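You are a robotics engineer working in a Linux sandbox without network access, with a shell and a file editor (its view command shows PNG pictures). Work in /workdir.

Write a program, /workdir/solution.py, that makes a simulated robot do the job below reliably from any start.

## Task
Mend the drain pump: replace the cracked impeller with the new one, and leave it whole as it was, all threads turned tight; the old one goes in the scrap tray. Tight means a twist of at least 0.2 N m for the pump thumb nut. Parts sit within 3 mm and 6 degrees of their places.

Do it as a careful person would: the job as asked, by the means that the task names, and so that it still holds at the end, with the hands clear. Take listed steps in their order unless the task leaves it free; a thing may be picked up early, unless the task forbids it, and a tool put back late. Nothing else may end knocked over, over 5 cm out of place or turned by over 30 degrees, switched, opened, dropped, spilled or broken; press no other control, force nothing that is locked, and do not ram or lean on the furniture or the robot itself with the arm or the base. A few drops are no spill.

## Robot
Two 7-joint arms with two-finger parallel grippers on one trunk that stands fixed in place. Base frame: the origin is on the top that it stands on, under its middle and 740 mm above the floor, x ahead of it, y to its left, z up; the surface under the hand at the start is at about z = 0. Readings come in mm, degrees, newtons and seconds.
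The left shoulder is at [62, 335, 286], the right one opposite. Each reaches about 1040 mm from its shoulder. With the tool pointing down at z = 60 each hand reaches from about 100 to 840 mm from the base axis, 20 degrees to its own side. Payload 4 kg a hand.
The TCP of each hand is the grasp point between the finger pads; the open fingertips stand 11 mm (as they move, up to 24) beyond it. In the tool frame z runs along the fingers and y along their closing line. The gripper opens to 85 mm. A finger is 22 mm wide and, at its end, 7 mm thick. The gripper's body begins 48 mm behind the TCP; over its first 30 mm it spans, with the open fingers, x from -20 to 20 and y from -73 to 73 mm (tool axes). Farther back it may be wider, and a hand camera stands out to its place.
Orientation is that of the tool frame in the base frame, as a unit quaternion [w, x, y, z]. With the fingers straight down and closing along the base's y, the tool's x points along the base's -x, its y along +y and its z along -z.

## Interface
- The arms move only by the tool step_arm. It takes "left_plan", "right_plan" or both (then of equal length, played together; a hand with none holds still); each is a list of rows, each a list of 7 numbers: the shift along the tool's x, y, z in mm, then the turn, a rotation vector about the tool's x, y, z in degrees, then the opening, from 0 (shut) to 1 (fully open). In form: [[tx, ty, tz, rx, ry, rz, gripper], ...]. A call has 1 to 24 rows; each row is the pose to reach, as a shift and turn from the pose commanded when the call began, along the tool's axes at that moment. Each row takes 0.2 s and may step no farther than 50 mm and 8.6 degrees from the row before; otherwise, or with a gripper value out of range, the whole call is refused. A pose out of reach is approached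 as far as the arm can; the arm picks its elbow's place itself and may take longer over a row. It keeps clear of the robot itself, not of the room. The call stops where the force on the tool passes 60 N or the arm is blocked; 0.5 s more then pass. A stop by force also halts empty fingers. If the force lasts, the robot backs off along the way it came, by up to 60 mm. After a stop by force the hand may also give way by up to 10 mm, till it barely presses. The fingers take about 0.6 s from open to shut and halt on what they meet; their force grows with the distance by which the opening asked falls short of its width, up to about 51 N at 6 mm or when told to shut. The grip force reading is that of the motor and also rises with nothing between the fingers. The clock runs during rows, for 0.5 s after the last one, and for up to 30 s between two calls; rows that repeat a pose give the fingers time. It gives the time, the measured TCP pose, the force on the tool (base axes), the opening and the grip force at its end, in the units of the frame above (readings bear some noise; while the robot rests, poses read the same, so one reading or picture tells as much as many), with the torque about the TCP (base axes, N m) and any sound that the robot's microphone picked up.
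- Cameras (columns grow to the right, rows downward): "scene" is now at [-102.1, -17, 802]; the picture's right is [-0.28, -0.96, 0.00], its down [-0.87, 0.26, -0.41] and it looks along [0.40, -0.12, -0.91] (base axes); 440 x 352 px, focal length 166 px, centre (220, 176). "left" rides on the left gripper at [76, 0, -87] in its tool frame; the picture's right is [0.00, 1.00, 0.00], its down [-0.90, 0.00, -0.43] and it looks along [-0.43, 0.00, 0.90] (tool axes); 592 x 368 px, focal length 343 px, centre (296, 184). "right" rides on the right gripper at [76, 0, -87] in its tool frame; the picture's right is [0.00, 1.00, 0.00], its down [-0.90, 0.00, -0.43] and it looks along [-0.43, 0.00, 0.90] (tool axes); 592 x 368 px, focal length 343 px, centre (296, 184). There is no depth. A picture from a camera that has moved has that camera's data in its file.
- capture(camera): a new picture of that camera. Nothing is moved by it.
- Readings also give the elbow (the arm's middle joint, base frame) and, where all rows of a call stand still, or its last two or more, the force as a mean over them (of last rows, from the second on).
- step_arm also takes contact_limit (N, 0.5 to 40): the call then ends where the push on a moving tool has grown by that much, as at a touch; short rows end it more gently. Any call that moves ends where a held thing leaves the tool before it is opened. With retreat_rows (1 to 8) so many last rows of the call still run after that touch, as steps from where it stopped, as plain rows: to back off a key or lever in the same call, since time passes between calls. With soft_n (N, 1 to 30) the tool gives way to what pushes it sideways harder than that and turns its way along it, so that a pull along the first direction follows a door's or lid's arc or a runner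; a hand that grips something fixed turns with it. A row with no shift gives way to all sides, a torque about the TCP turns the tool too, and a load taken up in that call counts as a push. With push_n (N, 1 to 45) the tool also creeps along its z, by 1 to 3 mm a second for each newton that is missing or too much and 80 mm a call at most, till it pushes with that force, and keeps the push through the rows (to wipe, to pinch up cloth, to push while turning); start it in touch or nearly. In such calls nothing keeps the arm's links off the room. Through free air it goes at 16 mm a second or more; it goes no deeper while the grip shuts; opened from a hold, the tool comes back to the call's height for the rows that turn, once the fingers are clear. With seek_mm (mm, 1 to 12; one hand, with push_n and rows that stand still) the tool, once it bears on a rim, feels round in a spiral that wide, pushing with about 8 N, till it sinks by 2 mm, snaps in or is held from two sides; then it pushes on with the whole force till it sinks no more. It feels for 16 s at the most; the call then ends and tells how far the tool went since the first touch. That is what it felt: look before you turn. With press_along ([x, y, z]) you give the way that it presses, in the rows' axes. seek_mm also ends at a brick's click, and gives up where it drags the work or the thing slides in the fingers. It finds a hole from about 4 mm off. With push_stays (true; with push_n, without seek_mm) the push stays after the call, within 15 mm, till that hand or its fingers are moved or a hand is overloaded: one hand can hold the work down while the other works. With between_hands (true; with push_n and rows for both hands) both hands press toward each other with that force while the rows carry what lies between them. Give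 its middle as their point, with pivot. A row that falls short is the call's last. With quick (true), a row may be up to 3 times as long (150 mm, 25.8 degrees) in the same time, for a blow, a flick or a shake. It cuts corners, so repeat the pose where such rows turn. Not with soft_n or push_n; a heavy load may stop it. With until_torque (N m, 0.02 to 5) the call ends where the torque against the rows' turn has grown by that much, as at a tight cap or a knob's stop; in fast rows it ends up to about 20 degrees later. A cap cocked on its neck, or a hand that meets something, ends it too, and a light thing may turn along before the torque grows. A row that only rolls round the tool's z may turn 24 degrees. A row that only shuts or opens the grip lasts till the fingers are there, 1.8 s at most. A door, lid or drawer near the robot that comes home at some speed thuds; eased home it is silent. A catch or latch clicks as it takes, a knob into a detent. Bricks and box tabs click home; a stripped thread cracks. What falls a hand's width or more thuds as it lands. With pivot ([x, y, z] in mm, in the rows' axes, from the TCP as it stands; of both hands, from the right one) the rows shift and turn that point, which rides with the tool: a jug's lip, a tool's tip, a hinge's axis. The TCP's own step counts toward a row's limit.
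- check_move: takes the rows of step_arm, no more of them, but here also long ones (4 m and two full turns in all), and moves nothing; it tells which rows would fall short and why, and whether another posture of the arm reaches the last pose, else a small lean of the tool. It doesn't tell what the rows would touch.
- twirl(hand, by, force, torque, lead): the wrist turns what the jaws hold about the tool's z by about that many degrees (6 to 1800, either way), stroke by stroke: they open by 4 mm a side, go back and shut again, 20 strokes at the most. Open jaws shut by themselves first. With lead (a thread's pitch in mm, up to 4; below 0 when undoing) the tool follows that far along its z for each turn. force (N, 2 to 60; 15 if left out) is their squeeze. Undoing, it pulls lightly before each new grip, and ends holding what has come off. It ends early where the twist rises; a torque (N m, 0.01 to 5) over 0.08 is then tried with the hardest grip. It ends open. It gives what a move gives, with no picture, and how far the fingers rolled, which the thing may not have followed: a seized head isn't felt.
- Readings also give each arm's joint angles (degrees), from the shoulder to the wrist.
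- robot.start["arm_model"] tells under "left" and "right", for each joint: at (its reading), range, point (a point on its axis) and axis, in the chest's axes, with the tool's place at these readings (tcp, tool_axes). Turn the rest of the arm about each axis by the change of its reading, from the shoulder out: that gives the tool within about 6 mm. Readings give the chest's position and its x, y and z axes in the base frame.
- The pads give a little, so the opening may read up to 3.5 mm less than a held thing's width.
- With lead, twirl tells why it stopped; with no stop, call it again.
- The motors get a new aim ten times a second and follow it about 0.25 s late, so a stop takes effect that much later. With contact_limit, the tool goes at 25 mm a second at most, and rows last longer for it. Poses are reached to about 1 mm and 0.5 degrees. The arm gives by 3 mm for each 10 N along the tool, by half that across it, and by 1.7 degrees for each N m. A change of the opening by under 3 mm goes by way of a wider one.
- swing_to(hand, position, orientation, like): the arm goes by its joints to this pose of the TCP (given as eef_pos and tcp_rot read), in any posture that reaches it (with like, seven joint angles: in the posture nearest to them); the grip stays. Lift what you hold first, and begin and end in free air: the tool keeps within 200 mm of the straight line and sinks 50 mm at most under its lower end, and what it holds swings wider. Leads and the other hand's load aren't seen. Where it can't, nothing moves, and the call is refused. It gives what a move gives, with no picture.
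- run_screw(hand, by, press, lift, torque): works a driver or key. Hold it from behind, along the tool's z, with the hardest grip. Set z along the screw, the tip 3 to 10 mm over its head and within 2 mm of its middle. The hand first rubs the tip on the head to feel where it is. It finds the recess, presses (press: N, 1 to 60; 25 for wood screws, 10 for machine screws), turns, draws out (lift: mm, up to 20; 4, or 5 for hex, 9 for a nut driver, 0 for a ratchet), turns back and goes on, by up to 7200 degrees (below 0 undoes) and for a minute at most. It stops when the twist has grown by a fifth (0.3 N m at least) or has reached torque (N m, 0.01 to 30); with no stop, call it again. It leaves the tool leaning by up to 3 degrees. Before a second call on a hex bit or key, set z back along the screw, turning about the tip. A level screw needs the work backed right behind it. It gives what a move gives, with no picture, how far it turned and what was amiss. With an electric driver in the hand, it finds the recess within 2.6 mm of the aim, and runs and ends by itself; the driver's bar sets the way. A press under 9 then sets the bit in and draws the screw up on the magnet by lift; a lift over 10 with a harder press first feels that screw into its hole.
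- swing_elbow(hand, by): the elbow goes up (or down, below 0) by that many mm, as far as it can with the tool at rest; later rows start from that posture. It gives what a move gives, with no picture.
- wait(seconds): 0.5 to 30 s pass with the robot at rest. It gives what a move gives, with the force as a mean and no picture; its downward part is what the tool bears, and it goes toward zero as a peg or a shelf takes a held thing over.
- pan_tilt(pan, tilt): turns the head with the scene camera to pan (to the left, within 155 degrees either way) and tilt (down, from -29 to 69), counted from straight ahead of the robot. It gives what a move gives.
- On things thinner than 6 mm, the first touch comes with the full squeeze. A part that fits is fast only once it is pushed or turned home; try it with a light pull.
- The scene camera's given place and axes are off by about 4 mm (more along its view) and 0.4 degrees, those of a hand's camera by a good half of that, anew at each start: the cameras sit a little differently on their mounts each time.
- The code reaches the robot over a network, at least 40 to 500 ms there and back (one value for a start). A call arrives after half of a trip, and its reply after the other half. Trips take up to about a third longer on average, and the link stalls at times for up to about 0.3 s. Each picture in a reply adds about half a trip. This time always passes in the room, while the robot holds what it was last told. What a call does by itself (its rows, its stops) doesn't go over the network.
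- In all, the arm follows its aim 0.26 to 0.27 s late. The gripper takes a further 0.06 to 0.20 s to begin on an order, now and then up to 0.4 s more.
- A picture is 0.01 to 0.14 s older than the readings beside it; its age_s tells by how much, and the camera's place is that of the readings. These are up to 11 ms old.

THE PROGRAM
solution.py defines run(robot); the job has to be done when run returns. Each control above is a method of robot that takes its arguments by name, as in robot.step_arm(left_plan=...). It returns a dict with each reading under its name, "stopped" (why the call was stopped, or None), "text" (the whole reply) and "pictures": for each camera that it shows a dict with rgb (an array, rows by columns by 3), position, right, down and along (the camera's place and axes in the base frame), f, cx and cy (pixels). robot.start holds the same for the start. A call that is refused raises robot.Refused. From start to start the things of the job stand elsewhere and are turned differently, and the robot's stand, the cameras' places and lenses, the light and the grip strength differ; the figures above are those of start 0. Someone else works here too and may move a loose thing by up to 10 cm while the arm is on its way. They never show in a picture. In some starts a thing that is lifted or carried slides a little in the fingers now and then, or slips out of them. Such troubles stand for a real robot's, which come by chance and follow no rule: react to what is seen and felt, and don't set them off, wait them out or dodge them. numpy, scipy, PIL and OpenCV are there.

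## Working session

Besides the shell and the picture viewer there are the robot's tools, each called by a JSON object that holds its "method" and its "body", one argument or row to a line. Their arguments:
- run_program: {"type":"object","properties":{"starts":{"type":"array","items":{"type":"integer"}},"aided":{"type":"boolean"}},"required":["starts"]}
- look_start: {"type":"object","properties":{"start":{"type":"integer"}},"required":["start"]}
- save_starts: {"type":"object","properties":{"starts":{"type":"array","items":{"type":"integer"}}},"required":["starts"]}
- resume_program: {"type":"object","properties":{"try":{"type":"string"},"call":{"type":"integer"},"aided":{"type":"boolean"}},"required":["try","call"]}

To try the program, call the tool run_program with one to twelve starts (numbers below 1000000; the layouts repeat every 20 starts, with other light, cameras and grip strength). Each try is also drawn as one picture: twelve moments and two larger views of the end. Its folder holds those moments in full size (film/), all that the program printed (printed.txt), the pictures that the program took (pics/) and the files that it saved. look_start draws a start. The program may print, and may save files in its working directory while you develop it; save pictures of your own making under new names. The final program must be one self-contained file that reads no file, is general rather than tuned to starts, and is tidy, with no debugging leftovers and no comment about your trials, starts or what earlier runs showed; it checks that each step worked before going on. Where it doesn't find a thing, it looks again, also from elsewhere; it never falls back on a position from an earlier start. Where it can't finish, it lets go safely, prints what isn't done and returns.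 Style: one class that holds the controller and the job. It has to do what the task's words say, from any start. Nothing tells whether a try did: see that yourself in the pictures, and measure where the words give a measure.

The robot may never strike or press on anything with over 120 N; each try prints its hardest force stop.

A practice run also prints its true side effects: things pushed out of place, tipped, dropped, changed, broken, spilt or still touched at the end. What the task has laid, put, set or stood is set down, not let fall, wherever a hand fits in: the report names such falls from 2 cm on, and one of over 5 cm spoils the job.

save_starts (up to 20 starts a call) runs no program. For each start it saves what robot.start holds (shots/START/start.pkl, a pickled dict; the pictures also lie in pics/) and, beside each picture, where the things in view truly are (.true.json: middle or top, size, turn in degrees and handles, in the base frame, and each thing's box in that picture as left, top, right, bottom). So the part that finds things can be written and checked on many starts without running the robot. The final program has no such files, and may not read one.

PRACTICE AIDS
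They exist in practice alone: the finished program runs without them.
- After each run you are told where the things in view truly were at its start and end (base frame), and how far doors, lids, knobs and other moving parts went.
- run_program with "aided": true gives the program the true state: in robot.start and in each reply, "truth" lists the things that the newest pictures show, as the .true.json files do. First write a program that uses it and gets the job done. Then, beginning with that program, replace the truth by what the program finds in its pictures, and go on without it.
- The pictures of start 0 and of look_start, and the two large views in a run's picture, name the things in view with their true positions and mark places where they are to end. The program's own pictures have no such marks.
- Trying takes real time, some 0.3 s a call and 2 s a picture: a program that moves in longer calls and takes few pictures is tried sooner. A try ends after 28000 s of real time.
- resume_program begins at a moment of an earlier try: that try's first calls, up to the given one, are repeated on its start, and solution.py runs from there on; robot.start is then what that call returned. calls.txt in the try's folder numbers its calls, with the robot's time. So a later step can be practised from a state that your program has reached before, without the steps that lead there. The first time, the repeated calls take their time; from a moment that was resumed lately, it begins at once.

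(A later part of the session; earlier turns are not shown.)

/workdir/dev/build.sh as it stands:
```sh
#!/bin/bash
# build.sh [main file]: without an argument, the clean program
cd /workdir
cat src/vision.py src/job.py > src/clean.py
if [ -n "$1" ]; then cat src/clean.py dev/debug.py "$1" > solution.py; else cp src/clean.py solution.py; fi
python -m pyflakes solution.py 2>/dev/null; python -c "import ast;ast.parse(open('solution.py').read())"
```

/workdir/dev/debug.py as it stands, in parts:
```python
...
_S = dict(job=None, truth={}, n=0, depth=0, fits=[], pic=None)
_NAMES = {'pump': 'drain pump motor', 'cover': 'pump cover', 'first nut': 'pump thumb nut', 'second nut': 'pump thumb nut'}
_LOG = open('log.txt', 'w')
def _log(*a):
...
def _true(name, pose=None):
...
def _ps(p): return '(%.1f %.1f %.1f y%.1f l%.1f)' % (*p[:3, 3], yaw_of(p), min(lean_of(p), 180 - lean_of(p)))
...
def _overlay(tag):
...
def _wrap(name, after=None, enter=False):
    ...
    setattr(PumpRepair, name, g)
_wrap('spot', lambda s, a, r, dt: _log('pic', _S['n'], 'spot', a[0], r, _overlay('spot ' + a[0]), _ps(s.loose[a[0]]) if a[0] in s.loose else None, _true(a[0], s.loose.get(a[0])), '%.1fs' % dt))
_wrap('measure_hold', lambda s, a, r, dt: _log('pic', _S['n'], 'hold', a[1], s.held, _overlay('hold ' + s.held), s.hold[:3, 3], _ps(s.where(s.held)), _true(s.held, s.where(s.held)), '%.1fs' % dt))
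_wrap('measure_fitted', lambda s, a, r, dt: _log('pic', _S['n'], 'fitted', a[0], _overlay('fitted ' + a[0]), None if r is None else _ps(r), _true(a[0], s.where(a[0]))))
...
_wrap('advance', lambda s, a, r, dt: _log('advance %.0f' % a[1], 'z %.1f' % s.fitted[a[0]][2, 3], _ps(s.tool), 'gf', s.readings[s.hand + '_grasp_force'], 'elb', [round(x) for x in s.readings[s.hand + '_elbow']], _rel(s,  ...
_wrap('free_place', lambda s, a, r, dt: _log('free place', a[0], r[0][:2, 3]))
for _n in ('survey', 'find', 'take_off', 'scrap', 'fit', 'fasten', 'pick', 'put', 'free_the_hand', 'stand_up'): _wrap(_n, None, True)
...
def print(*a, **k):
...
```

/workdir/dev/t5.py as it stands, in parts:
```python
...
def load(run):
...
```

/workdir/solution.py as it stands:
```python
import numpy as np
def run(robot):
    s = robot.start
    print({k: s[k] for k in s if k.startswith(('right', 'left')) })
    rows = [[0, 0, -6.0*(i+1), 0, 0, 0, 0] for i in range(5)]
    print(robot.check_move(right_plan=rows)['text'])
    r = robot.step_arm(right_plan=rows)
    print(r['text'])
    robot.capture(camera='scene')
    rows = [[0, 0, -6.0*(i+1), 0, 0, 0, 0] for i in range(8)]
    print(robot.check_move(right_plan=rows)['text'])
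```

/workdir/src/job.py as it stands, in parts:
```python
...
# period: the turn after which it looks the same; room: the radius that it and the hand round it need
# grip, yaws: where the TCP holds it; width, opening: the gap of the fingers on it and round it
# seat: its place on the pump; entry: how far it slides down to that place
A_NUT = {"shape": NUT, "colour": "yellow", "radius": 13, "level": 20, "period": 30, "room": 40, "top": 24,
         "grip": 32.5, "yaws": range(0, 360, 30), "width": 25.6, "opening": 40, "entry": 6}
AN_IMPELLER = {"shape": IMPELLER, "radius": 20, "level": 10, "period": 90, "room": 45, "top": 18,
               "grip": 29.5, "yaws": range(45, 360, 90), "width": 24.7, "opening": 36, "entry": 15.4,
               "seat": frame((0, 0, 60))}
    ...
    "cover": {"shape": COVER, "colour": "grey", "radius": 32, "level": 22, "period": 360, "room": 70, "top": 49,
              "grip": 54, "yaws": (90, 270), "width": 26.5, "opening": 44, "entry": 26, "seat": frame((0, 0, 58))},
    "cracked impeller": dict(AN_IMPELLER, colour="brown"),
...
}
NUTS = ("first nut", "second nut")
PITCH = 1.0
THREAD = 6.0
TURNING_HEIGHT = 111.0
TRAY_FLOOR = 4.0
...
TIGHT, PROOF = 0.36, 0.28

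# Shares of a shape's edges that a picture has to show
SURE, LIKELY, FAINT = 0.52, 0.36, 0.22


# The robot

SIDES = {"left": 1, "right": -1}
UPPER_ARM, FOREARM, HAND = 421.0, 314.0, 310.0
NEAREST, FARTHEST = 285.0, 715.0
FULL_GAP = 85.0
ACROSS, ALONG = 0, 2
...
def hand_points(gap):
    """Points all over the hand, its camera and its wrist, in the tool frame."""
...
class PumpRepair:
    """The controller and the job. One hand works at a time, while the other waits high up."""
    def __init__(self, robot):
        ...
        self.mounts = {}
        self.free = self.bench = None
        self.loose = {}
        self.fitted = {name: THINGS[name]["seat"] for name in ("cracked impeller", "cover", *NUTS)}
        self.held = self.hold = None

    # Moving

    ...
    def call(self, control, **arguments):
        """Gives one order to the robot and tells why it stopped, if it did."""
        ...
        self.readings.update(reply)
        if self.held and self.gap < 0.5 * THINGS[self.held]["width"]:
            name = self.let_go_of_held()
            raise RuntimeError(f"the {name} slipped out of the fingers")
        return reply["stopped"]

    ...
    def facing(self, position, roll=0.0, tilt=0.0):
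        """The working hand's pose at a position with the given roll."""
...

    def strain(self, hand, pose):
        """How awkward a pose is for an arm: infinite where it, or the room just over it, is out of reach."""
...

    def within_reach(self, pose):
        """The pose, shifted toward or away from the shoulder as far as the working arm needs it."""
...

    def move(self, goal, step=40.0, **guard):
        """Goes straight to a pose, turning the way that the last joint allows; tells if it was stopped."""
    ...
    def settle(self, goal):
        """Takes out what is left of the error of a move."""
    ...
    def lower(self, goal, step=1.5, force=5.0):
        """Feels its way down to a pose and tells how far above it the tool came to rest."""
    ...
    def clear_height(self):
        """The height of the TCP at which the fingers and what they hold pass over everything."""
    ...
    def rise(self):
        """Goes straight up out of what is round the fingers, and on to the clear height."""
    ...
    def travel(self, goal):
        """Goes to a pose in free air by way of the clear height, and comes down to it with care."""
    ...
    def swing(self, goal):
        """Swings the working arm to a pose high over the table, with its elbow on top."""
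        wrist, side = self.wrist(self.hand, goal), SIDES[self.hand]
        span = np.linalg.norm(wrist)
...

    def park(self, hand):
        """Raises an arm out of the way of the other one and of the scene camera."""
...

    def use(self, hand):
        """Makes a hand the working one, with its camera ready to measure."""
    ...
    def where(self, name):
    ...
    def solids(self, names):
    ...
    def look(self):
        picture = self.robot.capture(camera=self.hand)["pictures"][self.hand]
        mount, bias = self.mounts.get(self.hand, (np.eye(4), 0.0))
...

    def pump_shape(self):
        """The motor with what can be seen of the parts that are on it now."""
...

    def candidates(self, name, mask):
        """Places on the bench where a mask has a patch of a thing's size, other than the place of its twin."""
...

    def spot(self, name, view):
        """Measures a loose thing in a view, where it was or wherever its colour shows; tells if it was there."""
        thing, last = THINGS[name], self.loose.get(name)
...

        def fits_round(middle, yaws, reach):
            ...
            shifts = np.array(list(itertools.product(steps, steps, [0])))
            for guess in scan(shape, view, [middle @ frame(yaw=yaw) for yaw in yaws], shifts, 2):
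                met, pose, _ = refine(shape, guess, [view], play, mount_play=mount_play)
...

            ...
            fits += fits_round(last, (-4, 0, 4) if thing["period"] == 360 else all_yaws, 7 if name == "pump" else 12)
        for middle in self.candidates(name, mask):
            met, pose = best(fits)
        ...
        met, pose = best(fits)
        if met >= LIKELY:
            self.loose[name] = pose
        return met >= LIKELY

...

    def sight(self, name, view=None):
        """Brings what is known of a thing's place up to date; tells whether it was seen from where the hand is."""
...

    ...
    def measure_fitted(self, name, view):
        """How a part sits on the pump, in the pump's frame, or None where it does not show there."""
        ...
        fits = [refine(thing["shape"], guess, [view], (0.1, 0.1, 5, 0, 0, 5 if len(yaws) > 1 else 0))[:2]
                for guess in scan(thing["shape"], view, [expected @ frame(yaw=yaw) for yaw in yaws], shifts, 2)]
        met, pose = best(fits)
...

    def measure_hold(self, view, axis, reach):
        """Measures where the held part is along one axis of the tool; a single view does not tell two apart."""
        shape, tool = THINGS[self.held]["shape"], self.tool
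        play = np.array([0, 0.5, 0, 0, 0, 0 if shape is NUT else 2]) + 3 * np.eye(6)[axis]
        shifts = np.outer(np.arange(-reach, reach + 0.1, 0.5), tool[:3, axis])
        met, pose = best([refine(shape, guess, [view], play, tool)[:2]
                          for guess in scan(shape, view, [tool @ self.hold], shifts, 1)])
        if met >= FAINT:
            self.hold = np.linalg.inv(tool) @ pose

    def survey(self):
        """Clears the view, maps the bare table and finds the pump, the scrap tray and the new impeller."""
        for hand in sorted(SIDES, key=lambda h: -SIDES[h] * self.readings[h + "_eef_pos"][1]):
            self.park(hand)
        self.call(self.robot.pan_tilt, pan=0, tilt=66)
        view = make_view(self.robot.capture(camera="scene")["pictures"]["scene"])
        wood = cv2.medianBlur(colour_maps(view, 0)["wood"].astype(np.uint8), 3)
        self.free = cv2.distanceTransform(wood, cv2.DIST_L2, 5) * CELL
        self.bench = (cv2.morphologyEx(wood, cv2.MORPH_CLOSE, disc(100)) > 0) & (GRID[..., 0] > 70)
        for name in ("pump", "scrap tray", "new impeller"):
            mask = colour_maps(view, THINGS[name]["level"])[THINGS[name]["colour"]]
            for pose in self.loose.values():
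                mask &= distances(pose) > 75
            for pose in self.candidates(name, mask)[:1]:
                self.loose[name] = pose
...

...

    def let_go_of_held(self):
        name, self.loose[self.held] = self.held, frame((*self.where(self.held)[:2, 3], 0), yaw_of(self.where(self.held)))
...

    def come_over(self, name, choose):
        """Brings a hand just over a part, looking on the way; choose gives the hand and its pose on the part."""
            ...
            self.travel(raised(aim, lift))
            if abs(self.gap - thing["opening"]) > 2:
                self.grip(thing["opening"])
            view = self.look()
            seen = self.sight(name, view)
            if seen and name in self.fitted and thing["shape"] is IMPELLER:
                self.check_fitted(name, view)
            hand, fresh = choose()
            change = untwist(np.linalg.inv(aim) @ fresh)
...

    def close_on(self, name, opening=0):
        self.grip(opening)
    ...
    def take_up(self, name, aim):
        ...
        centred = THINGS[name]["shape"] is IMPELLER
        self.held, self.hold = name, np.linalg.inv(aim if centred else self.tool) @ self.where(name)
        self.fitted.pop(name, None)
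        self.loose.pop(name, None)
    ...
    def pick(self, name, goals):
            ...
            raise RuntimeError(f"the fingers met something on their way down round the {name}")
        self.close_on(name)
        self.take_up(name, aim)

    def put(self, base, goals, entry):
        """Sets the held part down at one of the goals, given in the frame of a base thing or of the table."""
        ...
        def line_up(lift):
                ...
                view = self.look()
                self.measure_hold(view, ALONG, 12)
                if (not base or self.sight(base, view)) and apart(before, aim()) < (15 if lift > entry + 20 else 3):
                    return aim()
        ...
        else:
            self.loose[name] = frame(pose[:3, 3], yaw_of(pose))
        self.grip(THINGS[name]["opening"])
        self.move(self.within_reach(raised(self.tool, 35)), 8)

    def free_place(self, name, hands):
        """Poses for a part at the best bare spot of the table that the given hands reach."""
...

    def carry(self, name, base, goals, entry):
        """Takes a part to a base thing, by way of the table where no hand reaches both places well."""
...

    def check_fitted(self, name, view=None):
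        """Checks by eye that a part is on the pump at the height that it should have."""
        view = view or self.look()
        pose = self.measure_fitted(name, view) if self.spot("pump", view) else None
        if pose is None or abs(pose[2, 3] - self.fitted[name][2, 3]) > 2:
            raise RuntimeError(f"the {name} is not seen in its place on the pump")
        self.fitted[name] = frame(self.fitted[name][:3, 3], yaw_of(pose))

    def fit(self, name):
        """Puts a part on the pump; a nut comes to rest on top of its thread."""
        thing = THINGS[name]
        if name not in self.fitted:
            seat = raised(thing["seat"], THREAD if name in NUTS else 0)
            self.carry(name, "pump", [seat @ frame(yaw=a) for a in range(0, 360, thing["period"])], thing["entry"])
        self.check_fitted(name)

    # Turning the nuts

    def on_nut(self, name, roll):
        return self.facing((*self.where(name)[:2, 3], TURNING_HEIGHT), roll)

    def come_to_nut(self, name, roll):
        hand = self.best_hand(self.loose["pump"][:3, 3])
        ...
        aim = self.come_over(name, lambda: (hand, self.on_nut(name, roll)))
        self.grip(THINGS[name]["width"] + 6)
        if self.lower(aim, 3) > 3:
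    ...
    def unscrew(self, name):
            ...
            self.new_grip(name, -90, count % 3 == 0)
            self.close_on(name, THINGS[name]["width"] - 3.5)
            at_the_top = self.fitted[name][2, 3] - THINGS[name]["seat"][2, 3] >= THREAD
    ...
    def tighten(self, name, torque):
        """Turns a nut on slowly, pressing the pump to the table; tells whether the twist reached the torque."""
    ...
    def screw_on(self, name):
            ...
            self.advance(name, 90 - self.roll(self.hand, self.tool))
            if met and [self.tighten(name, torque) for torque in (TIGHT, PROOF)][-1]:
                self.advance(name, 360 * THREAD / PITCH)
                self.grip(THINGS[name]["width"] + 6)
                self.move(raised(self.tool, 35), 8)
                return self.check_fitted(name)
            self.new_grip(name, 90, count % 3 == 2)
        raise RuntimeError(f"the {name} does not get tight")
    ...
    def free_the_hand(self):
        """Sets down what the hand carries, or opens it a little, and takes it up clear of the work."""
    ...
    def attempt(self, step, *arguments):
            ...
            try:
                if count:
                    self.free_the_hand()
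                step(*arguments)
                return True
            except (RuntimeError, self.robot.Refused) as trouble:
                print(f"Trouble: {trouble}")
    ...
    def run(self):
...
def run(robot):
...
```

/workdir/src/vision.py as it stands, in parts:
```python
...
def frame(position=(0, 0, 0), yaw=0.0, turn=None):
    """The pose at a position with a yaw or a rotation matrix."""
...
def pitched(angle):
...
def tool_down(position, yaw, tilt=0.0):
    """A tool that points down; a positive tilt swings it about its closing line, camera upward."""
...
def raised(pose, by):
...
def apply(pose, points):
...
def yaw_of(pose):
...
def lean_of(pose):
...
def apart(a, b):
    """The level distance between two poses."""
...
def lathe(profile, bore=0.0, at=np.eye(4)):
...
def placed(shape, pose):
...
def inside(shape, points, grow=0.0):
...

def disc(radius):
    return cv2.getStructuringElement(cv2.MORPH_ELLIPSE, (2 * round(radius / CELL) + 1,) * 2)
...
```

```bash
cd /workdir; python - <<'E'
def sub(s,a,b):
    assert s.count(a)==1,(s.count(a),a)
    return s.replace(a,b)
def cut(s,start,end,new):
    a=s.index(start); b=s.index(end,a)
    return s[:a]+new+s[b:]
v=open('/workdir/src/vision.py').read()
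v=sub(v,'''def disc(radius):''','''def map_table(view):
    """How far each cell is from anything but bare table, and from the walls and what leans on them."""
    free = depth_in(cv2.medianBlur(colour_maps(view, 0)["wood"].astype(np.uint8), 3))
    far_edge = grey_closing((GRID[..., 0] * (free > 15)).max(0), round(220 / CELL)) + 15
    return free, depth_in(GRID[..., 0] < far_edge)


def disc(radius):''')
open('/workdir/src/vision.py','w').write(v)

j=open('/workdir/src/job.py').read()
j=cut(j,'# seat: its place','NUTS = (','''# pinches: the level, width and yaws at which the fingertips can take it, however it lies
# seat: its place on the pump; entry: how far it slides down to that place
A_NUT = {"shape": NUT, "colour": "yellow", "radius": 13, "level": 20, "period": 30, "room": 40, "top": 24,
         "grip": 32.5, "yaws": range(0, 360, 30), "width": 25.6, "opening": 40, "entry": 6,
         "pinches": [(19.4, 25.6, (0, 180)), (1, 15.4, (0, 180))]}
AN_IMPELLER = {"shape": IMPELLER, "radius": 20, "level": 10, "period": 90, "room": 45, "top": 18,
               "grip": 29.5, "yaws": range(45, 360, 90), "width": 24.7, "opening": 36, "entry": 15.4,
               "pinches": [(level, 39.5, range(0, 360, 90)) for level in (9, 3)], "seat": frame((0, 0, 60))}
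THINGS = {
    "pump": {"shape": MOTOR, "colour": "grey", "radius": 52, "level": 45, "period": 360, "room": 110},
    "scrap tray": {"shape": TRAY, "colour": "red", "radius": 68, "level": 8, "period": 90, "room": 90},
    "cover": {"shape": COVER, "colour": "grey", "radius": 32, "level": 22, "period": 360, "room": 70, "top": 49,
              "grip": 54, "yaws": (90, 270), "width": 26.5, "opening": 44, "entry": 26,
              "pinches": [(43, 26.5, range(0, 360, 30))], "seat": frame((0, 0, 58))},
    "cracked impeller": dict(AN_IMPELLER, colour="brown"),
    "new impeller": dict(AN_IMPELLER, colour="white"),
    "first nut": dict(A_NUT, seat=frame((STUDS[0], 0, 72))),
    "second nut": dict(A_NUT, seat=frame((STUDS[1], 0, 72))),
}
''')
j=sub(j,'''        self.free = self.bench = None
        self.loose = {}
''','''        self.free = self.room = self.bench = None
        self.loose, self.fallen = {}, set()
''')
j=sub(j,'''        if self.held and self.gap < 0.5 * THINGS[self.held]["width"]:
            name = self.let_go_of_held()
            raise RuntimeError(f"the {name} slipped out of the fingers")
''','''        if self.held and self.gap < self.held_width - 4:
            name = self.held
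            self.lose(name)
            raise RuntimeError(f"the {name} slipped out of the fingers")
''')
j=sub(j,'''        self.held = self.hold = None

    # Moving''','''        self.held = self.hold = self.held_width = None

    # Moving''')
j=cut(j,'    def strain(','    def within_reach(','''    def posture(self, hand, pose):
        """How far the upper arm and the forearm lean from upright, with the elbow on top."""
        wrist = self.wrist(hand, pose)
        span = np.linalg.norm(wrist)
        upper, fore = (math.acos((a ** 2 + span ** 2 - b ** 2) / (2 * a * span))
                       for a, b in ((UPPER_ARM, FOREARM), (FOREARM, UPPER_ARM)))
        return np.degrees(math.acos(wrist[2] / span) + np.array([-upper, fore]))

    def strain(self, hand, pose):
        """How awkward a pose is for an arm: infinite where it, or the room just over it, is out of reach."""
        spans = [np.linalg.norm(self.wrist(hand, raised(pose, by))) for by in (0, 30)]
        roll, lean = abs(self.roll(hand, pose)), 180 - lean_of(pose)
        if min(spans) < NEAREST or max(spans) > FARTHEST or roll > min(150, spans[0] - 230) or lean > 65:
            return math.inf
        forearm = frame(yaw=self.bearing(hand, pose)) @ pitched(self.posture(hand, pose)[1])
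        if lean_of(forearm.T @ pose) > 110:
            return math.inf
        return (roll / 120) ** 2 + ((spans[0] - 520) / 200) ** 4 + lean / 4

''')
j=cut(j,'        wrist, side = self.wrist(self.hand, goal), SIDES','    def park(','''        hand, (upper, fore) = self.hand, self.posture(self.hand, goal)
        like = np.array([-SIDES[hand] * self.bearing(hand, goal), upper, 0, fore - upper, 0, lean_of(goal) - fore,
                         -SIDES[hand] * self.roll(hand, goal)])
        turn = np.roll(Rotation.from_matrix(goal[:3, :3]).as_quat(), 1)
        if self.call(self.robot.swing_to, hand=hand, position=goal[:3, 3].tolist(), orientation=turn.tolist(),
                     like=like.tolist()):
            raise RuntimeError(f"the {hand} arm was stopped in its swing")

''')
j=cut(j,'    def candidates(','    def spot(','''    def look_at(self, place, roll=0):
        """A view from high over a place, or as near to it as the walls allow."""
        if not self.held and self.gap < FULL_GAP - 5:
            self.rise()
            self.grip(FULL_GAP)
        place = cheapest(distances(place) + 1e4 * (self.room < 140))
        self.travel(self.facing((*place[:2, 3], 260), roll, 15))
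        return self.look()

    def candidates(self, name, mask):
        """The merits and places of a mask's patches of a thing's size on the bench, but for that of its twin."""
        thing, allowed = THINGS[name], self.bench.copy()
        for other in {*self.loose, *self.fitted} - {name}:
            if THINGS[other]["colour"] == thing["colour"] and THINGS[other]["shape"] is thing["shape"]:
                allowed &= distances(self.where(other)) > thing["radius"]
        return list(patches(mask, thing["radius"], allowed))

''')
j=sub(j,'''        """Measures a loose thing in a view, where it was or wherever its colour shows; tells if it was there."""''',
'''        """Measures an upright thing where it was, or wherever its colour shows; gives the share of met edges."""''')
j=sub(j,"for guess in scan(shape, view, [middle @","for guess in scan(shape, [view], [middle @")
j=sub(j,"for middle in self.candidates(name, mask):","for _, middle in self.candidates(name, mask):")
j=cut(j,'''        if met >= LIKELY:
            self.loose[name] = pose
''','    def sight(','''        if met < LIKELY or under(self.room, pose[None, :3, 3]) == 0:
            return 0.0
        self.loose[name] = pose
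        return met

    def examine(self, name, views, place):
        """Measures a part near a place from several views, whichever way up and however high it lies."""
        thing, shape = THINGS[name], THINGS[name]["shape"]
        middle = frame((0, 0, -thing["top"] / 2))
        seeds = []
        for level in range(10, 110, 15):
            votes = np.mean([colour_maps(view, level)[thing["colour"]] for view in views], 0)
            seeds += [(merit, raised(seed, level))
                      for merit, seed in self.candidates(name, votes ** 2 * (distances(place) < 200))]
        seeds = [seed for _, seed in sorted(seeds, key=lambda item: -item[0])]
        seeds = [seed for k, seed in enumerate(seeds) if all(apart(seed, other) > 25 for other in seeds[:k])][:2]
        on_the_pump = apart(place, self.loose["pump"]) < 45
        seeds.append(frame((*place[:2, 3], thing["top"] / 2 + 70 * on_the_pump)))
        views = [dict(view, cover=view["cover"] + placed(self.pump_shape(), self.loose["pump"])) for view in views]
        steps = np.arange(-thing["radius"] // 4, thing["radius"] // 4 + 1) * 3
        shifts = np.array(list(itertools.product(steps, steps, range(-12, 13, 4))))
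        play = (9, 9, 9, 9, 9, 0 if shape is NUT else 9)
        fits = []
        for leans, seed in itertools.product(((0, 20), (90, 180), (45, 68, 112, 135, 158)), seeds):
            poses = [seed @ frame(yaw=bearing) @ pitched(lean) @ frame(yaw=spin - bearing * (shape is not NUT)) @ middle
                     for lean in leans
                     for bearing in np.arange(0, 360, 360 / max(1, round(16 * math.sin(math.radians(lean)))))
                     for spin in ((0,) if shape is NUT else range(0, thing["period"], 15))]
            for pose in scan(shape, views, poses, shifts, 3, 4):
                for reaches in ((8, 7, 6, 5, 4), (4, 3, 2, 2)):
                    met, pose, _ = refine(shape, pose, views, play, pose @ np.linalg.inv(middle), reaches=reaches)
                fits.append((met, pose))
            if best(fits)[0] > SURE:
                break
        met, pose = best(fits)
        if met >= LIKELY:
            self.loose[name] = pose
        return met >= LIKELY

    def find(self, name):
        """Looks for a loose thing from three sides of its last place, and then wherever its colour shows."""
        thing = THINGS[name]

        def places():
            if name in self.loose:
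                yield self.loose[name]
            for y in (0, 280, -280):
                mask = colour_maps(self.look_at(frame((270, y, 0))), thing["level"])[thing["colour"]]
                yield from (place for _, place in self.candidates(name, mask)[:2])

        for place in places():
            views = []
            for roll in (0, 80, -80):
                views.append(self.look_at(place, roll))
                before = self.loose.get(name, place)
                met = name not in self.fallen and self.spot(name, views[-1])
                if met > SURE or met and roll and apart(before, self.loose[name]) < 4:
                    return
            if "pinches" in thing and self.examine(name, views, place):
                if name in self.fallen:
                    return
                if not self.stands(name):
                    self.fallen.add(name)
                    raise RuntimeError(f"the {name} has fallen over")
                return
        raise RuntimeError(f"the {name} is nowhere to be seen")

    def stands(self, name):
        return lean_of(self.loose[name]) < 10 and self.loose[name][2, 3] < 2 * TRAY_FLOOR

''')
j=sub(j,'''scan(thing["shape"], view, [expected @''','''scan(thing["shape"], [view], [expected @''')
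j=cut(j,'    def measure_hold(','    def survey(','''    def measure_hold(self, view, axis, reach):
        """Measures where the held part is along one axis of the tool; a single view does not tell two apart.

        A part that has slid along the fingers may also have swung between the pads; tells whether it has.
        """
        shape, pads = THINGS[self.held]["shape"], self.tool @ frame((0, 0, 13))
        shifts = np.outer(np.arange(-reach, reach + 0.1, 0.5), pads[:3, axis])

        def fit(swings, play):
            play = np.add(play, (0, 0.5, 0, 0, 0, 0 if shape is NUT else 2)) + 3 * np.eye(6)[axis]
            poses = [pads @ pitched(swing) @ np.linalg.inv(pads) @ self.where(self.held) for swing in swings]
            guesses = scan(shape, [view], poses, shifts, 1)
            return best([refine(shape, guess, [view], play, pads)[:2] for guess in guesses])

        met, pose = fit((0,), 0)
        swung_met, swung_pose = fit(range(-28, 29, 4), (1, 0, 0, 0, 2, 0)) if axis == ALONG else (0, pose)
        swung = swung_met > max(FAINT, 1.15 * met + 0.04) and lean_of(np.linalg.inv(pose) @ swung_pose) > 2
        if swung or met >= FAINT:
            self.hold = np.linalg.inv(self.tool) @ (swung_pose if swung else pose)
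        return swung

''')
j=cut(j,'        wood = cv2.medianBlur(colour_maps(view, 0)','        for name in ("pump", "scrap tray", "new impeller"):','''        self.free, self.room = map_table(view)
        self.bench = (self.room > 25) & (GRID[..., 0] > 70)
''')
j=sub(j,'''            for pose in self.candidates(name, mask)[:1]:''','''            for _, pose in self.candidates(name, mask)[:1]:''')
j=cut(j,'    def let_go_of_held(','    def come_over(','''    def lose(self, name):
        """Notes that a part has fallen, somewhere near its last place."""
        self.loose[name] = frame((*self.where(name)[:2, 3], 0))
        self.fallen.add(name)
        self.fitted.pop(name, None)
        self.held = self.hold = None

    def grips(self, name):
        """The poses of the tool on a part, in the part's frame, each with the gap that the fingers close to."""
        thing = THINGS[name]
        if name in self.fallen:
            return [(tool_down((0, 0, level), yaw, tilt) @ frame((0, 0, -depth)), width)
                    for depth in (14, 18, 21) for level, width, yaws in thing["pinches"]
                    for yaw in yaws for tilt in range(-180, 180, 15)]
        return [(tool_down((0, 0, thing["grip"] - 19 + 11 * abs(math.sin(math.radians(tilt)))), yaw, tilt)
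                 @ frame((0, 0, -19)), thing["width"]) for yaw in thing["yaws"] for tilt in range(-30, 31, 10)]

    def clashes(self, pose, name, width):
        """Whether the hand at a pose, open round a part, would meet the table, a wall, the robot or another thing."""
        points = apply(pose, hand_points(width + THINGS[name]["margin"]))
        others = self.solids({*self.loose, *self.fitted} - {name})
        for x, y, _ in (np.zeros(3), *self.shoulder.values()):
            others.append(lathe([(60, 0), (60, 300)], at=frame((x, y, 0))))
        return points[:, 2].min() < 1 or under(self.room, points).min() == 0 or inside(others, points, 0.5).any()

    def plan(self, name, goals):
        """The hand, its pose on a part and the gap there, and the goal, that move the part with the least strain."""
        start, options = self.where(name), []
        for hand, (grip, width) in itertools.product(SIDES, self.grips(name)):
            cost = self.strain(hand, start @ grip) + (hand != self.hand) * 1.5 + np.linalg.inv(grip)[2, 3] / 100
            if cost < math.inf and not self.clashes(start @ grip, name, width):
                if name in self.fallen and inside(self.solids([name]), apply(start @ grip, hand_points(width + 2))).any():
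                    continue
                options += [(cost + self.strain(hand, goal @ grip), hand, grip, width, goal) for goal in goals or [start]]
        for cost, hand, grip, width, goal in sorted(options, key=lambda option: option[0]):
            if cost < math.inf and not self.clashes(goal @ grip, name, width):
                return hand, start @ grip, width, goal
        return None

''')
j=j.replace('"opening": 40','"margin": 14').replace('"opening": 36','"margin": 11').replace('"opening": 44','"margin": 17')
j=sub(j,'# grip, yaws: where the TCP holds it; width, opening: the gap of the fingers on it and round it','# grip, yaws: where the TCP holds it; width: the gap of the fingers on it; margin: how much wider they open')
j=sub(j,'''            if abs(self.gap - thing["opening"]) > 2:
                self.grip(thing["opening"])''','''            if abs(self.gap - thing["width"] - thing["margin"]) > 2:
                self.grip(thing["width"] + thing["margin"])''')
j=cut(j,'    def close_on(','    def put(','''    def close_on(self, name, width, opening=0):
        self.grip(opening)
        if abs(self.gap - width) > 2.5:
            raise RuntimeError(f"the fingers closed to {self.gap} mm instead of holding the {name}")

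    def grasp(self, name, aim, width):
        if self.lower(aim, 3) > 6:
            raise RuntimeError(f"the fingers met something on their way down round the {name}")
        self.close_on(name, width)

    def take_up(self, name, aim):
        """Notes how the closed fingers hold a part, and lifts it; an impeller's blades centre it on the aim."""
        centred = THINGS[name]["shape"] is IMPELLER and name not in self.fallen
        self.hold = np.linalg.inv(aim if centred else self.tool) @ self.where(name)
        self.held, self.held_width = name, self.gap
        self.fitted.pop(name, None)
        self.loose.pop(name, None)
        self.measure_hold(self.look(), ALONG if centred else ACROSS, 3)
        self.move(raised(self.tool, 30), 6)

    def pick(self, name, goals):
        def choose():
            choice = self.plan(name, goals)
            if not choice:
                self.find("pump" if name in self.fitted else name)
                raise RuntimeError(f"no hand can take the {name} where it is")
            return choice[:2]

        aim = self.come_over(name, choose)
        self.grasp(name, aim, THINGS[name]["width"])
        self.take_up(name, aim)

''')
j=sub(j,'''                self.measure_hold(view, ALONG, 12)
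''','''                if self.measure_hold(view, ALONG, 14) and base == "pump":
                    raise RuntimeError(f"the {name} has swung round in the fingers")
''')
j=sub(j,'''            self.loose[name] = frame(pose[:3, 3], yaw_of(pose))
        self.grip(THINGS[name]["opening"])''','''            self.loose[name] = frame(pose[:3, 3], yaw_of(pose))
        self.grip(self.gap + THINGS[name]["margin"])''')
j=cut(j,'    def free_place(','    def carry(','''    def free_places(self, name, hands, count=1):
        """Poses for a part at the best bare spots of the table that the given hands reach."""
        room, poses = THINGS[name]["room"], []
        cost = distances(self.loose["pump"]) + 10 * np.maximum(room + 10 - self.free, 0) + 1e4 * ~self.bench
        for pillar in (np.zeros(3), *self.shoulder.values()):
            cost += 10 * np.maximum(150 + room - distances(frame(pillar)), 0)
        for other, pose in self.loose.items():
            if other != name:
                cost += 20 * np.maximum(room + THINGS[other]["room"] - distances(pose), 0)
        for hand in hands:
            cost += 10 * np.maximum(abs(distances(frame(self.shoulder[hand])) - 510) - 150, 0)
        for _ in range(count):
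            place = cheapest(cost)
            poses += [place @ frame(yaw=yaw) for yaw in range(0, 360, 30)]
            cost[distances(place) < 80] = math.inf
        return poses

    def set_down(self, goals):
        """Sets the held part on the table; a spot that turns out to be taken is struck from the map."""
        try:
            self.put(None, goals, 0)
        except RuntimeError:
            self.free = np.minimum(self.free, np.maximum(distances(goals[0]) - 30, 0))
            raise

    def set_aside(self, hands=()):
        self.set_down(self.free_places(self.held, {self.hand, *hands}))

    def stand_up(self, name):
        """Stands a fallen part on the table again; from upside down that takes more than one turn."""
        shape = THINGS[name]["shape"]
        for _ in range(5):
            self.find(name)
            if self.stands(name) and apart(self.loose[name], self.loose["scrap tray"]) > 90:
                self.loose[name] = frame((*self.loose[name][:2, 3], 0), yaw_of(self.loose[name]))
                return self.fallen.remove(name)
            places = self.free_places(name, SIDES, 5)
            for leans in ((0,), (45, -45), (90, -90)):
                rests = [raised(pitched(lean), -lowest(placed(shape, pitched(lean)))) for lean in leans]
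                choice = self.plan(name, [place @ rest for place in places for rest in rests])
                if choice:
                    break
            else:
                raise RuntimeError(f"no hand can take the {name} as it lies")
            hand, aim, width, goal = choice
            self.use(hand)
            self.travel(raised(aim, 50))
            self.grip(width + THINGS[name]["margin"])
            self.settle(raised(aim, 40))
            self.grasp(name, aim, width)
            self.take_up(name, aim)
            self.set_down([goal])
        raise RuntimeError(f"the {name} does not stay upright")

''')
j=cut(j,'    def check_fitted(','    # Turning the nuts','''    def check_fitted(self, name, view=None):
        """Checks by eye that a part is on the pump at the height that it should have."""
        if view is None and not self.sight("pump"):
            raise RuntimeError("the pump is not where it was")
        pose = self.measure_fitted(name, view or self.look())
        if pose is None or abs(pose[2, 3] - self.fitted[name][2, 3]) > 2:
            raise RuntimeError(f"the {name} is not seen in its place on the pump")
        self.fitted[name] = frame(self.fitted[name][:3, 3], yaw_of(pose))

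    def fit(self, name):
        """Puts a part on the pump; a nut comes to rest on top of its thread."""
        thing = THINGS[name]
        if name not in self.fitted:
            seat = raised(thing["seat"], THREAD if name in NUTS else 0)
            self.carry(name, "pump", [seat @ frame(yaw=a) for a in range(0, 360, thing["period"])], thing["entry"])
            try:
                self.check_fitted(name)
            except RuntimeError:
                self.lose(name)
                raise

''')
j=j.replace('''        self.close_on(name)
''','''        self.close_on(name, NUT_WIDTH)
''').replace('self.close_on(name, THINGS[name]["width"] - 3.5)','self.close_on(name, NUT_WIDTH, NUT_WIDTH - 3.5)').replace('self.grip(THINGS[name]["width"] + 6)','self.grip(NUT_WIDTH + 6)')
j=sub(j,'''NUTS = ("first nut", "second nut")
''','''NUTS = ("first nut", "second nut")
NUT_WIDTH = A_NUT["width"]
''')
j=sub(j,'''            if met and [self.tighten(name, torque) for torque in (TIGHT, PROOF)][-1]:
''','''            if met:
                self.tighten(name, TIGHT)
            if met and self.tighten(name, PROOF):
''')
j=sub(j,'''                if count:
                    self.free_the_hand()
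''','''                if count:
                    self.free_the_hand()
                for name in sorted(self.fallen):
                    self.stand_up(name)
''')
open('/workdir/src/job.py','w').write(j)
E
grep -n "close_on\|opening\"" src/job.py; sed -n '/def attempt/,$p' src/job.py
```

```text
539:    def close_on(self, name, width, opening=0):
547:        self.close_on(name, width)
737:        self.close_on(name, NUT_WIDTH)
741:            self.close_on(name, NUT_WIDTH, NUT_WIDTH - 3.5)
747:                self.close_on(name, NUT_WIDTH)
757:        self.close_on(name, NUT_WIDTH)
765:            self.close_on(name, NUT_WIDTH, NUT_WIDTH - 3.5)
    def attempt(self, step, *arguments):
        """Tries a step a few times, each time with a free hand; tells whether it worked."""
        for count in range(5):
            try:
                if count:
                    self.free_the_hand()
                for name in sorted(self.fallen):
                    self.stand_up(name)
                step(*arguments)
                return True
            except (RuntimeError, self.robot.Refused) as trouble:
                print(f"Trouble: {trouble}")
        return False

    def run(self):
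        steps = [("find the pump, the scrap tray and the new impeller", self.survey),
                 *((f"take the {name} off", self.take_off, name) for name in (*NUTS, "cover")),
                 ("lay the cracked impeller in the scrap tray", self.scrap, "cracked impeller"),
                 *((f"fit the {name}", self.fit, name) for name in ("new impeller", "cover")),
                 *((f"screw the {name} on tight", self.fasten, name) for name in NUTS)]
        while steps and self.attempt(*steps[0][1:]):
            steps.pop(0)
        if steps:
            self.attempt(self.free_the_hand)
        self.attempt(self.park, self.hand)
        print("Not done: " + "; ".join(step[0] for step in steps) if steps else "The pump is mended.")


def run(robot):
    PumpRepair(robot).run()
```

```bash
cd /workdir; cat > dev/ed.py <<'E'
class F:
    def __init__(s,p): s.p='/workdir/'+p; s.t=open(s.p).read()
    def sub(s,a,b,n=1):
        assert s.t.count(a)==n,(s.t.count(a),a)
        s.t=s.t.replace(a,b)
    def cut(s,start,end,new):
        assert s.t.count(start)==1,(s.t.count(start),start)
        a=s.t.index(start); b=s.t.index(end,a+1); s.t=s.t[:a]+new+s.t[b:]
    def save(s): open(s.p,'w').write(s.t)
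E
cd dev; python - <<'E'
from ed import F
j=F('src/job.py')
j.sub("self.gap < self.held_width - 4","self.gap < EMPTY_GAP")
j.sub("self.held = self.hold = self.held_width = None","self.held = self.hold = None")
j.sub('''        self.hold = np.linalg.inv(aim if centred else self.tool) @ self.where(name)
        self.held, self.held_width = name, self.gap
''','''        self.held, self.hold = name, np.linalg.inv(aim if centred else self.tool) @ self.where(name)
''')
j.sub("FULL_GAP = 85.0","FULL_GAP, EMPTY_GAP = 85.0, 9.0")
j.sub('''THINGS[other]["colour"] == thing["colour"] and THINGS[other]["shape"]''','''THINGS[other]["shape"]''')
j.sub('''        if met >= LIKELY:
            self.loose[name] = pose
        return met >= LIKELY
''','''        if met >= LIKELY:
            self.loose[name] = frame((*pose[:2, 3], 0), yaw_of(pose)) if stands(pose) else pose
        return met >= LIKELY
''')
j.cut('''                if name in self.fallen:
                    return
''','    def sight(','''                if name in self.fallen or stands(self.loose[name]):
                    return
                self.fallen.add(name)
                raise RuntimeError(f"the {name} has fallen over")
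        raise RuntimeError(f"the {name} is nowhere to be seen")

''')
j.sub("apart(before, self.loose[name]) < 4:","apart(before, self.loose[name]) < 8:")
j.sub('''# Shares of a shape's edges that a picture has to show
SURE, LIKELY, FAINT = 0.52, 0.36, 0.22
''','''# Shares of a shape's edges that a picture has to show
SURE, LIKELY, FAINT = 0.52, 0.36, 0.22


def stands(pose):
    """Whether a part at a pose stands upright on the table or in a tray."""
    return lean_of(pose) < 10 and pose[2, 3] < 2 * TRAY_FLOOR
''')
j.sub('''            if self.stands(name) and apart(self.loose[name], self.loose["scrap tray"]) > 90:
                self.loose[name] = frame((*self.loose[name][:2, 3], 0), yaw_of(self.loose[name]))
''','''            if stands(self.loose[name]) and apart(self.loose[name], self.loose["scrap tray"]) > 90:
''')
j.cut('    def grips(','    def clashes(','''    def grips(self, name):
        """The tool's poses on a part, in the part's frame, each with the fingers' gap and how poor a hold it is."""
        thing = THINGS[name]
        if name not in self.fallen:
            for yaw, tilt in itertools.product(thing["yaws"], range(-30, 31, 10)):
                between_tips = (0, 0, thing["grip"] - 19 + 11 * abs(math.sin(math.radians(tilt))))
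                yield tool_down(between_tips, yaw, tilt) @ frame((0, 0, -19)), thing["width"], 0
            return
        for rank, (level, width, yaws) in enumerate(thing["pinches"]):
            for yaw, tilt, depth in itertools.product(yaws, range(-180, 180, 15), (14, 18, 21)):
                grip = tool_down((0, 0, level), yaw, tilt) @ frame((0, 0, -depth))
                if not inside(thing["shape"], apply(grip, hand_points(width + 3))).any():
                    yield grip, width, 4 * rank + depth / 2

''')
j.cut('        start, options = self.where(name), []','    def come_over(','''        start, options = self.where(name), []
        for (grip, width, cost), hand in itertools.product(self.grips(name), SIDES):
            cost += self.strain(hand, start @ grip) + (hand != self.hand) * 1.5
            if cost < math.inf:
                goal = min(goals, key=lambda pose: self.strain(hand, pose @ grip), default=start)
                options.append((cost + self.strain(hand, goal @ grip), hand, grip, width, goal))
        for cost, hand, grip, width, goal in sorted(options, key=lambda option: option[0]):
            if cost < math.inf and not any(self.clashes(pose @ grip, name, width) for pose in (start, goal)):
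                return hand, start @ grip, width, goal
        return None

''')
j.cut('    def check_fitted(','    # Turning the nuts','''    def sits_right(self, name, view):
        """Whether a view shows a part on the pump at the height that it should have; notes how it is turned."""
        pose = self.measure_fitted(name, view)
        if pose is None or abs(pose[2, 3] - self.fitted[name][2, 3]) > 2:
            return False
        self.fitted[name] = frame(self.fitted[name][:3, 3], yaw_of(pose))
        return True

    def is_in_place(self, name):
        """Checks by eye that a part is on the pump as it should be, from where the hand is or else from two sides."""
        view = self.look()
        if self.sight("pump", view) and self.sits_right(name, view):
            return True
        for roll in (70, -70):
            self.travel(self.facing((*self.where(name)[:2, 3], self.clear_height()), roll))
            view = self.look()
            if self.sight("pump", view) and self.sits_right(name, view):
                return True
        return False

    def fit(self, name):
        """Puts a part on the pump; a nut comes to rest on top of its thread."""
        thing = THINGS[name]
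        if name not in self.fitted:
            seat = raised(thing["seat"], THREAD if name in NUTS else 0)
            self.carry(name, "pump", [seat @ frame(yaw=a) for a in range(0, 360, thing["period"])], thing["entry"])
            if not self.is_in_place(name):
                self.lose(name)
                raise RuntimeError(f"the {name} is not in its place on the pump")

''')
j.sub('''            if seen and name in self.fitted and thing["shape"] is IMPELLER:
                self.check_fitted(name, view)
''','''            if seen and name in self.fitted and thing["shape"] is IMPELLER and not self.sits_right(name, view):
                raise RuntimeError(f"the {name} is not seen on its shaft")
''')
j.sub('''                return self.check_fitted(name)
''','''                if self.is_in_place(name):
                    return
                raise RuntimeError(f"the {name} is stiff but not seen down on the cover")
''')
j.sub('''                    self.free_the_hand()
                for name in sorted(self.fallen):
                    self.stand_up(name)
''','''                    self.free_the_hand()
                    for name in sorted(self.fallen):
                        self.stand_up(name)
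''')
j.save()
d=F('dev/debug.py')
d.sub("_wrap('free_place',","_wrap('examine', lambda s, a, r, dt: _log('pic', _S['n'], 'examine', a[0], r, _overlay('examine ' + a[0]), _ps(s.loose[a[0]]) if a[0] in s.loose else None, 'lean %.0f' % lean_of(s.loose[a[0]]) if a[0] in s.loose else None, _true(a[0], s.loose.get(a[0])), '%.1fs' % dt))\n_wrap('plan', lambda s, a, r, dt: _log('plan', a[0], r and (r[0], _ps(r[1]), 'camz %.2f' % r[1][2, 0], r[2], _ps(r[3])), '%.1fs' % dt) if a[0] in s.fallen or not r else None)\n_wrap('free_places',")
d.sub("_log('pic', _S['n'], 'hold', a[1], s.held,","_log('pic', _S['n'], 'hold', a[1], s.held, 'SWUNG' if r else '',")
d.sub("'spot', a[0], r,","'spot', a[0], '%.2f' % r,")
d.save()
E
cd ..; dev/build.sh; grep -h " fitted " runs/01[89]*/log.txt | sed -E 's/.*fitted (.*) met ([0-9.]+) of.*\] (.*) TRUE.*/\1 \2 \3/' | sort | awk '{printf "%s | ", $0; if (NR%3==0) print ""}'
cat > dev/t9.py <<'E'
from t5 import *
import pickle
ims=[]
def scene(p,truth,tag):
    j=PumpRepair.__new__(PumpRepair); j.loose={}; j.fitted={}
    view=make_view(p)
    j.free,j.room=map_table(view); j.bench=(j.room>25)&(GRID[...,0]>70)
    o=[]
    for name,tn in (("pump",'drain pump motor'), ("scrap tray",'scrap tray'), ("new impeller",'new impeller')):
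        mask = colour_maps(view, THINGS[name]["level"])[THINGS[name]["colour"]]
        for pose in j.loose.values(): mask &= distances(pose) > 75
        c=[p for m,p in j.candidates(name, mask)[:1]]
        for pose in c: j.loose[name]=pose
        t=[x for x in truth if x['name']==tn]
        o.append(('%5.0f'%math.dist(c[0][:2,3],t[0]['centre'][:2]) if c and t else '  ---' if t else '  hid')+('/%d'%under(j.room,np.array([t[0]['centre']]))[0] if t else ''))
    print(tag,*o,end=' |')
    im=sample(view['rgb'],pixels(view,np.dstack([GRID,0*GRID[...,0]])))[:,:,::-1].astype(np.uint8).copy()
    im[(j.room>0)&(j.room<7)]=(0,255,0); im=im[::-1,::-1].copy(); cv2.putText(im,tag,(5,20),0,0.6,(0,0,255),2); ims.append(im)
for s in range(20):
    r=pickle.load(open(f'/workdir/shots/{s}/start.pkl','rb')); truth=[x for c in ('scene','left','right') for x in json.load(open(f'/workdir/shots/{s}/pics/000_{c}.true.json'))['things']]
    runs=sorted(glob.glob(f'/workdir/runs/0??_start{s}'))
    P=[p for run in runs if int(run.split('/')[-1][:3])>=16 for p in load(run.split('/')[-1])[1:2] if 'scene' in p['name'] and int(p['name'][:3])<20]
    scene(P[-1] if P else r['pictures']['scene'],truth,'%2d%s'%(s,'p' if P else ' '))
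    print()
cv2.imwrite('/tmp/a.png',np.vstack([np.hstack(ims[k:k+4]) for k in range(0,20,4)]))
E
cd dev; python t9.py
```

```text
cover 0.54 (-0.0 0.0 57.5 y-0.0 l0.0) | cover 0.71 (-0.1 -0.1 57.5 y0.0 l0.0) | cover 0.73 (-0.0 0.0 57.9 y0.0 l0.0) | 
cover 0.75 (0.0 -0.1 58.2 y0.0 l0.0) | cracked impeller 0.42 (0.1 -0.1 59.7 y0.2 l0.0) | cracked impeller 0.46 (0.1 -0.0 59.8 y0.3 l0.0) | 
cracked impeller 0.56 (0.0 -0.0 59.3 y0.3 l0.0) | cracked impeller 0.59 (-0.0 -0.1 59.8 y-0.2 l0.0) | cracked impeller 0.59 (0.0 -0.1 59.8 y0.1 l0.0) | 
cracked impeller 0.59 (0.1 -0.1 60.2 y-0.1 l0.0) | cracked impeller 0.62 (-0.0 -0.1 59.8 y0.4 l0.0) | cracked impeller 0.65 (0.1 -0.2 60.5 y-0.2 l0.0) | 
cracked impeller 0.66 (0.0 -0.0 59.5 y-0.2 l0.0) | cracked impeller 0.70 (-0.0 -0.1 59.8 y-0.0 l0.0) | cracked impeller 0.74 (-0.1 -0.1 59.9 y0.0 l0.0) | 
cracked impeller 0.76 (-0.0 -0.1 59.4 y-0.1 l0.0) | first nut 0.50 (-47.9 -0.1 77.4 y-90.0 l0.0) | first nut 0.68 (-47.9 -0.0 72.5 y0.0 l0.0) | 
first nut 0.76 (-48.0 -0.1 72.1 y-0.0 l0.0) | first nut 0.78 (-48.0 -0.0 78.2 y-90.0 l0.0) | first nut 0.79 (-48.0 -0.1 72.6 y0.0 l0.0) | 
first nut 0.82 (-48.0 -0.0 77.9 y-90.0 l0.0) | first nut 0.84 (-48.0 -0.1 77.9 y-120.0 l0.0) | first nut 0.85 (-47.9 -0.1 71.1 y-0.0 l0.0) | 
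new impeller 0.55 (0.1 -0.0 59.8 y89.8 l0.0) | new impeller 0.56 (0.2 -0.2 60.3 y90.1 l0.0) | new impeller 0.67 (-0.1 -0.1 60.2 y90.8 l0.0) | 
new impeller 0.68 (-0.1 -0.1 60.2 y-179.5 l0.0) | new impeller 0.73 (-0.1 0.0 59.8 y90.1 l0.0) | second nut 0.61 (48.1 -0.1 76.9 y-90.0 l0.0) | 
second nut 0.69 (48.2 -0.0 71.9 y-0.0 l0.0) | second nut 0.73 (48.0 -0.0 78.5 y-60.0 l0.0) | second nut 0.77 (48.0 -0.1 72.5 y-0.0 l0.0) | 
second nut 0.81 (48.0 -0.1 72.2 y-0.0 l0.0) | second nut 0.82 (48.0 -0.1 78.1 y-120.0 l0.0) | second nut 0.85 (48.0 -0.0 77.8 y90.0 l0.0) | 
second nut 0.88 (48.0 -0.0 71.4 y0.0 l0.0) |  0p    14/165     8/177     8/161 |
 1p    17/156     7/181     5/183 |
 2p    20/174     1/201     4/80 |
 3p    11/270    16/168    10/198 |
 4p    12/267     7/187     2/252 |
 5     17/174     1/195     3/282 |
 6     17/138    12/193     6/170 |
 7     14/150    10/186     3/192 |
 8     14/150     7/185    10/252 |
 9     23/123    13/170    11/201 |
10     24/165     6/191    10/108 |
11p    17/138    20/176     6/243 |
12p    17/321     5/258     4/346 |
13     22/168     6/205     4/214 |
14     22/144     9/185     8/201 |
15     18/174     8/188     4/210 |
16     11/147    10/173     9/203 |
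17     13/273     1/156     3/260 |
18     16/165     9/190     9/117 |
19p    10/177     7/194     5/158 |
```

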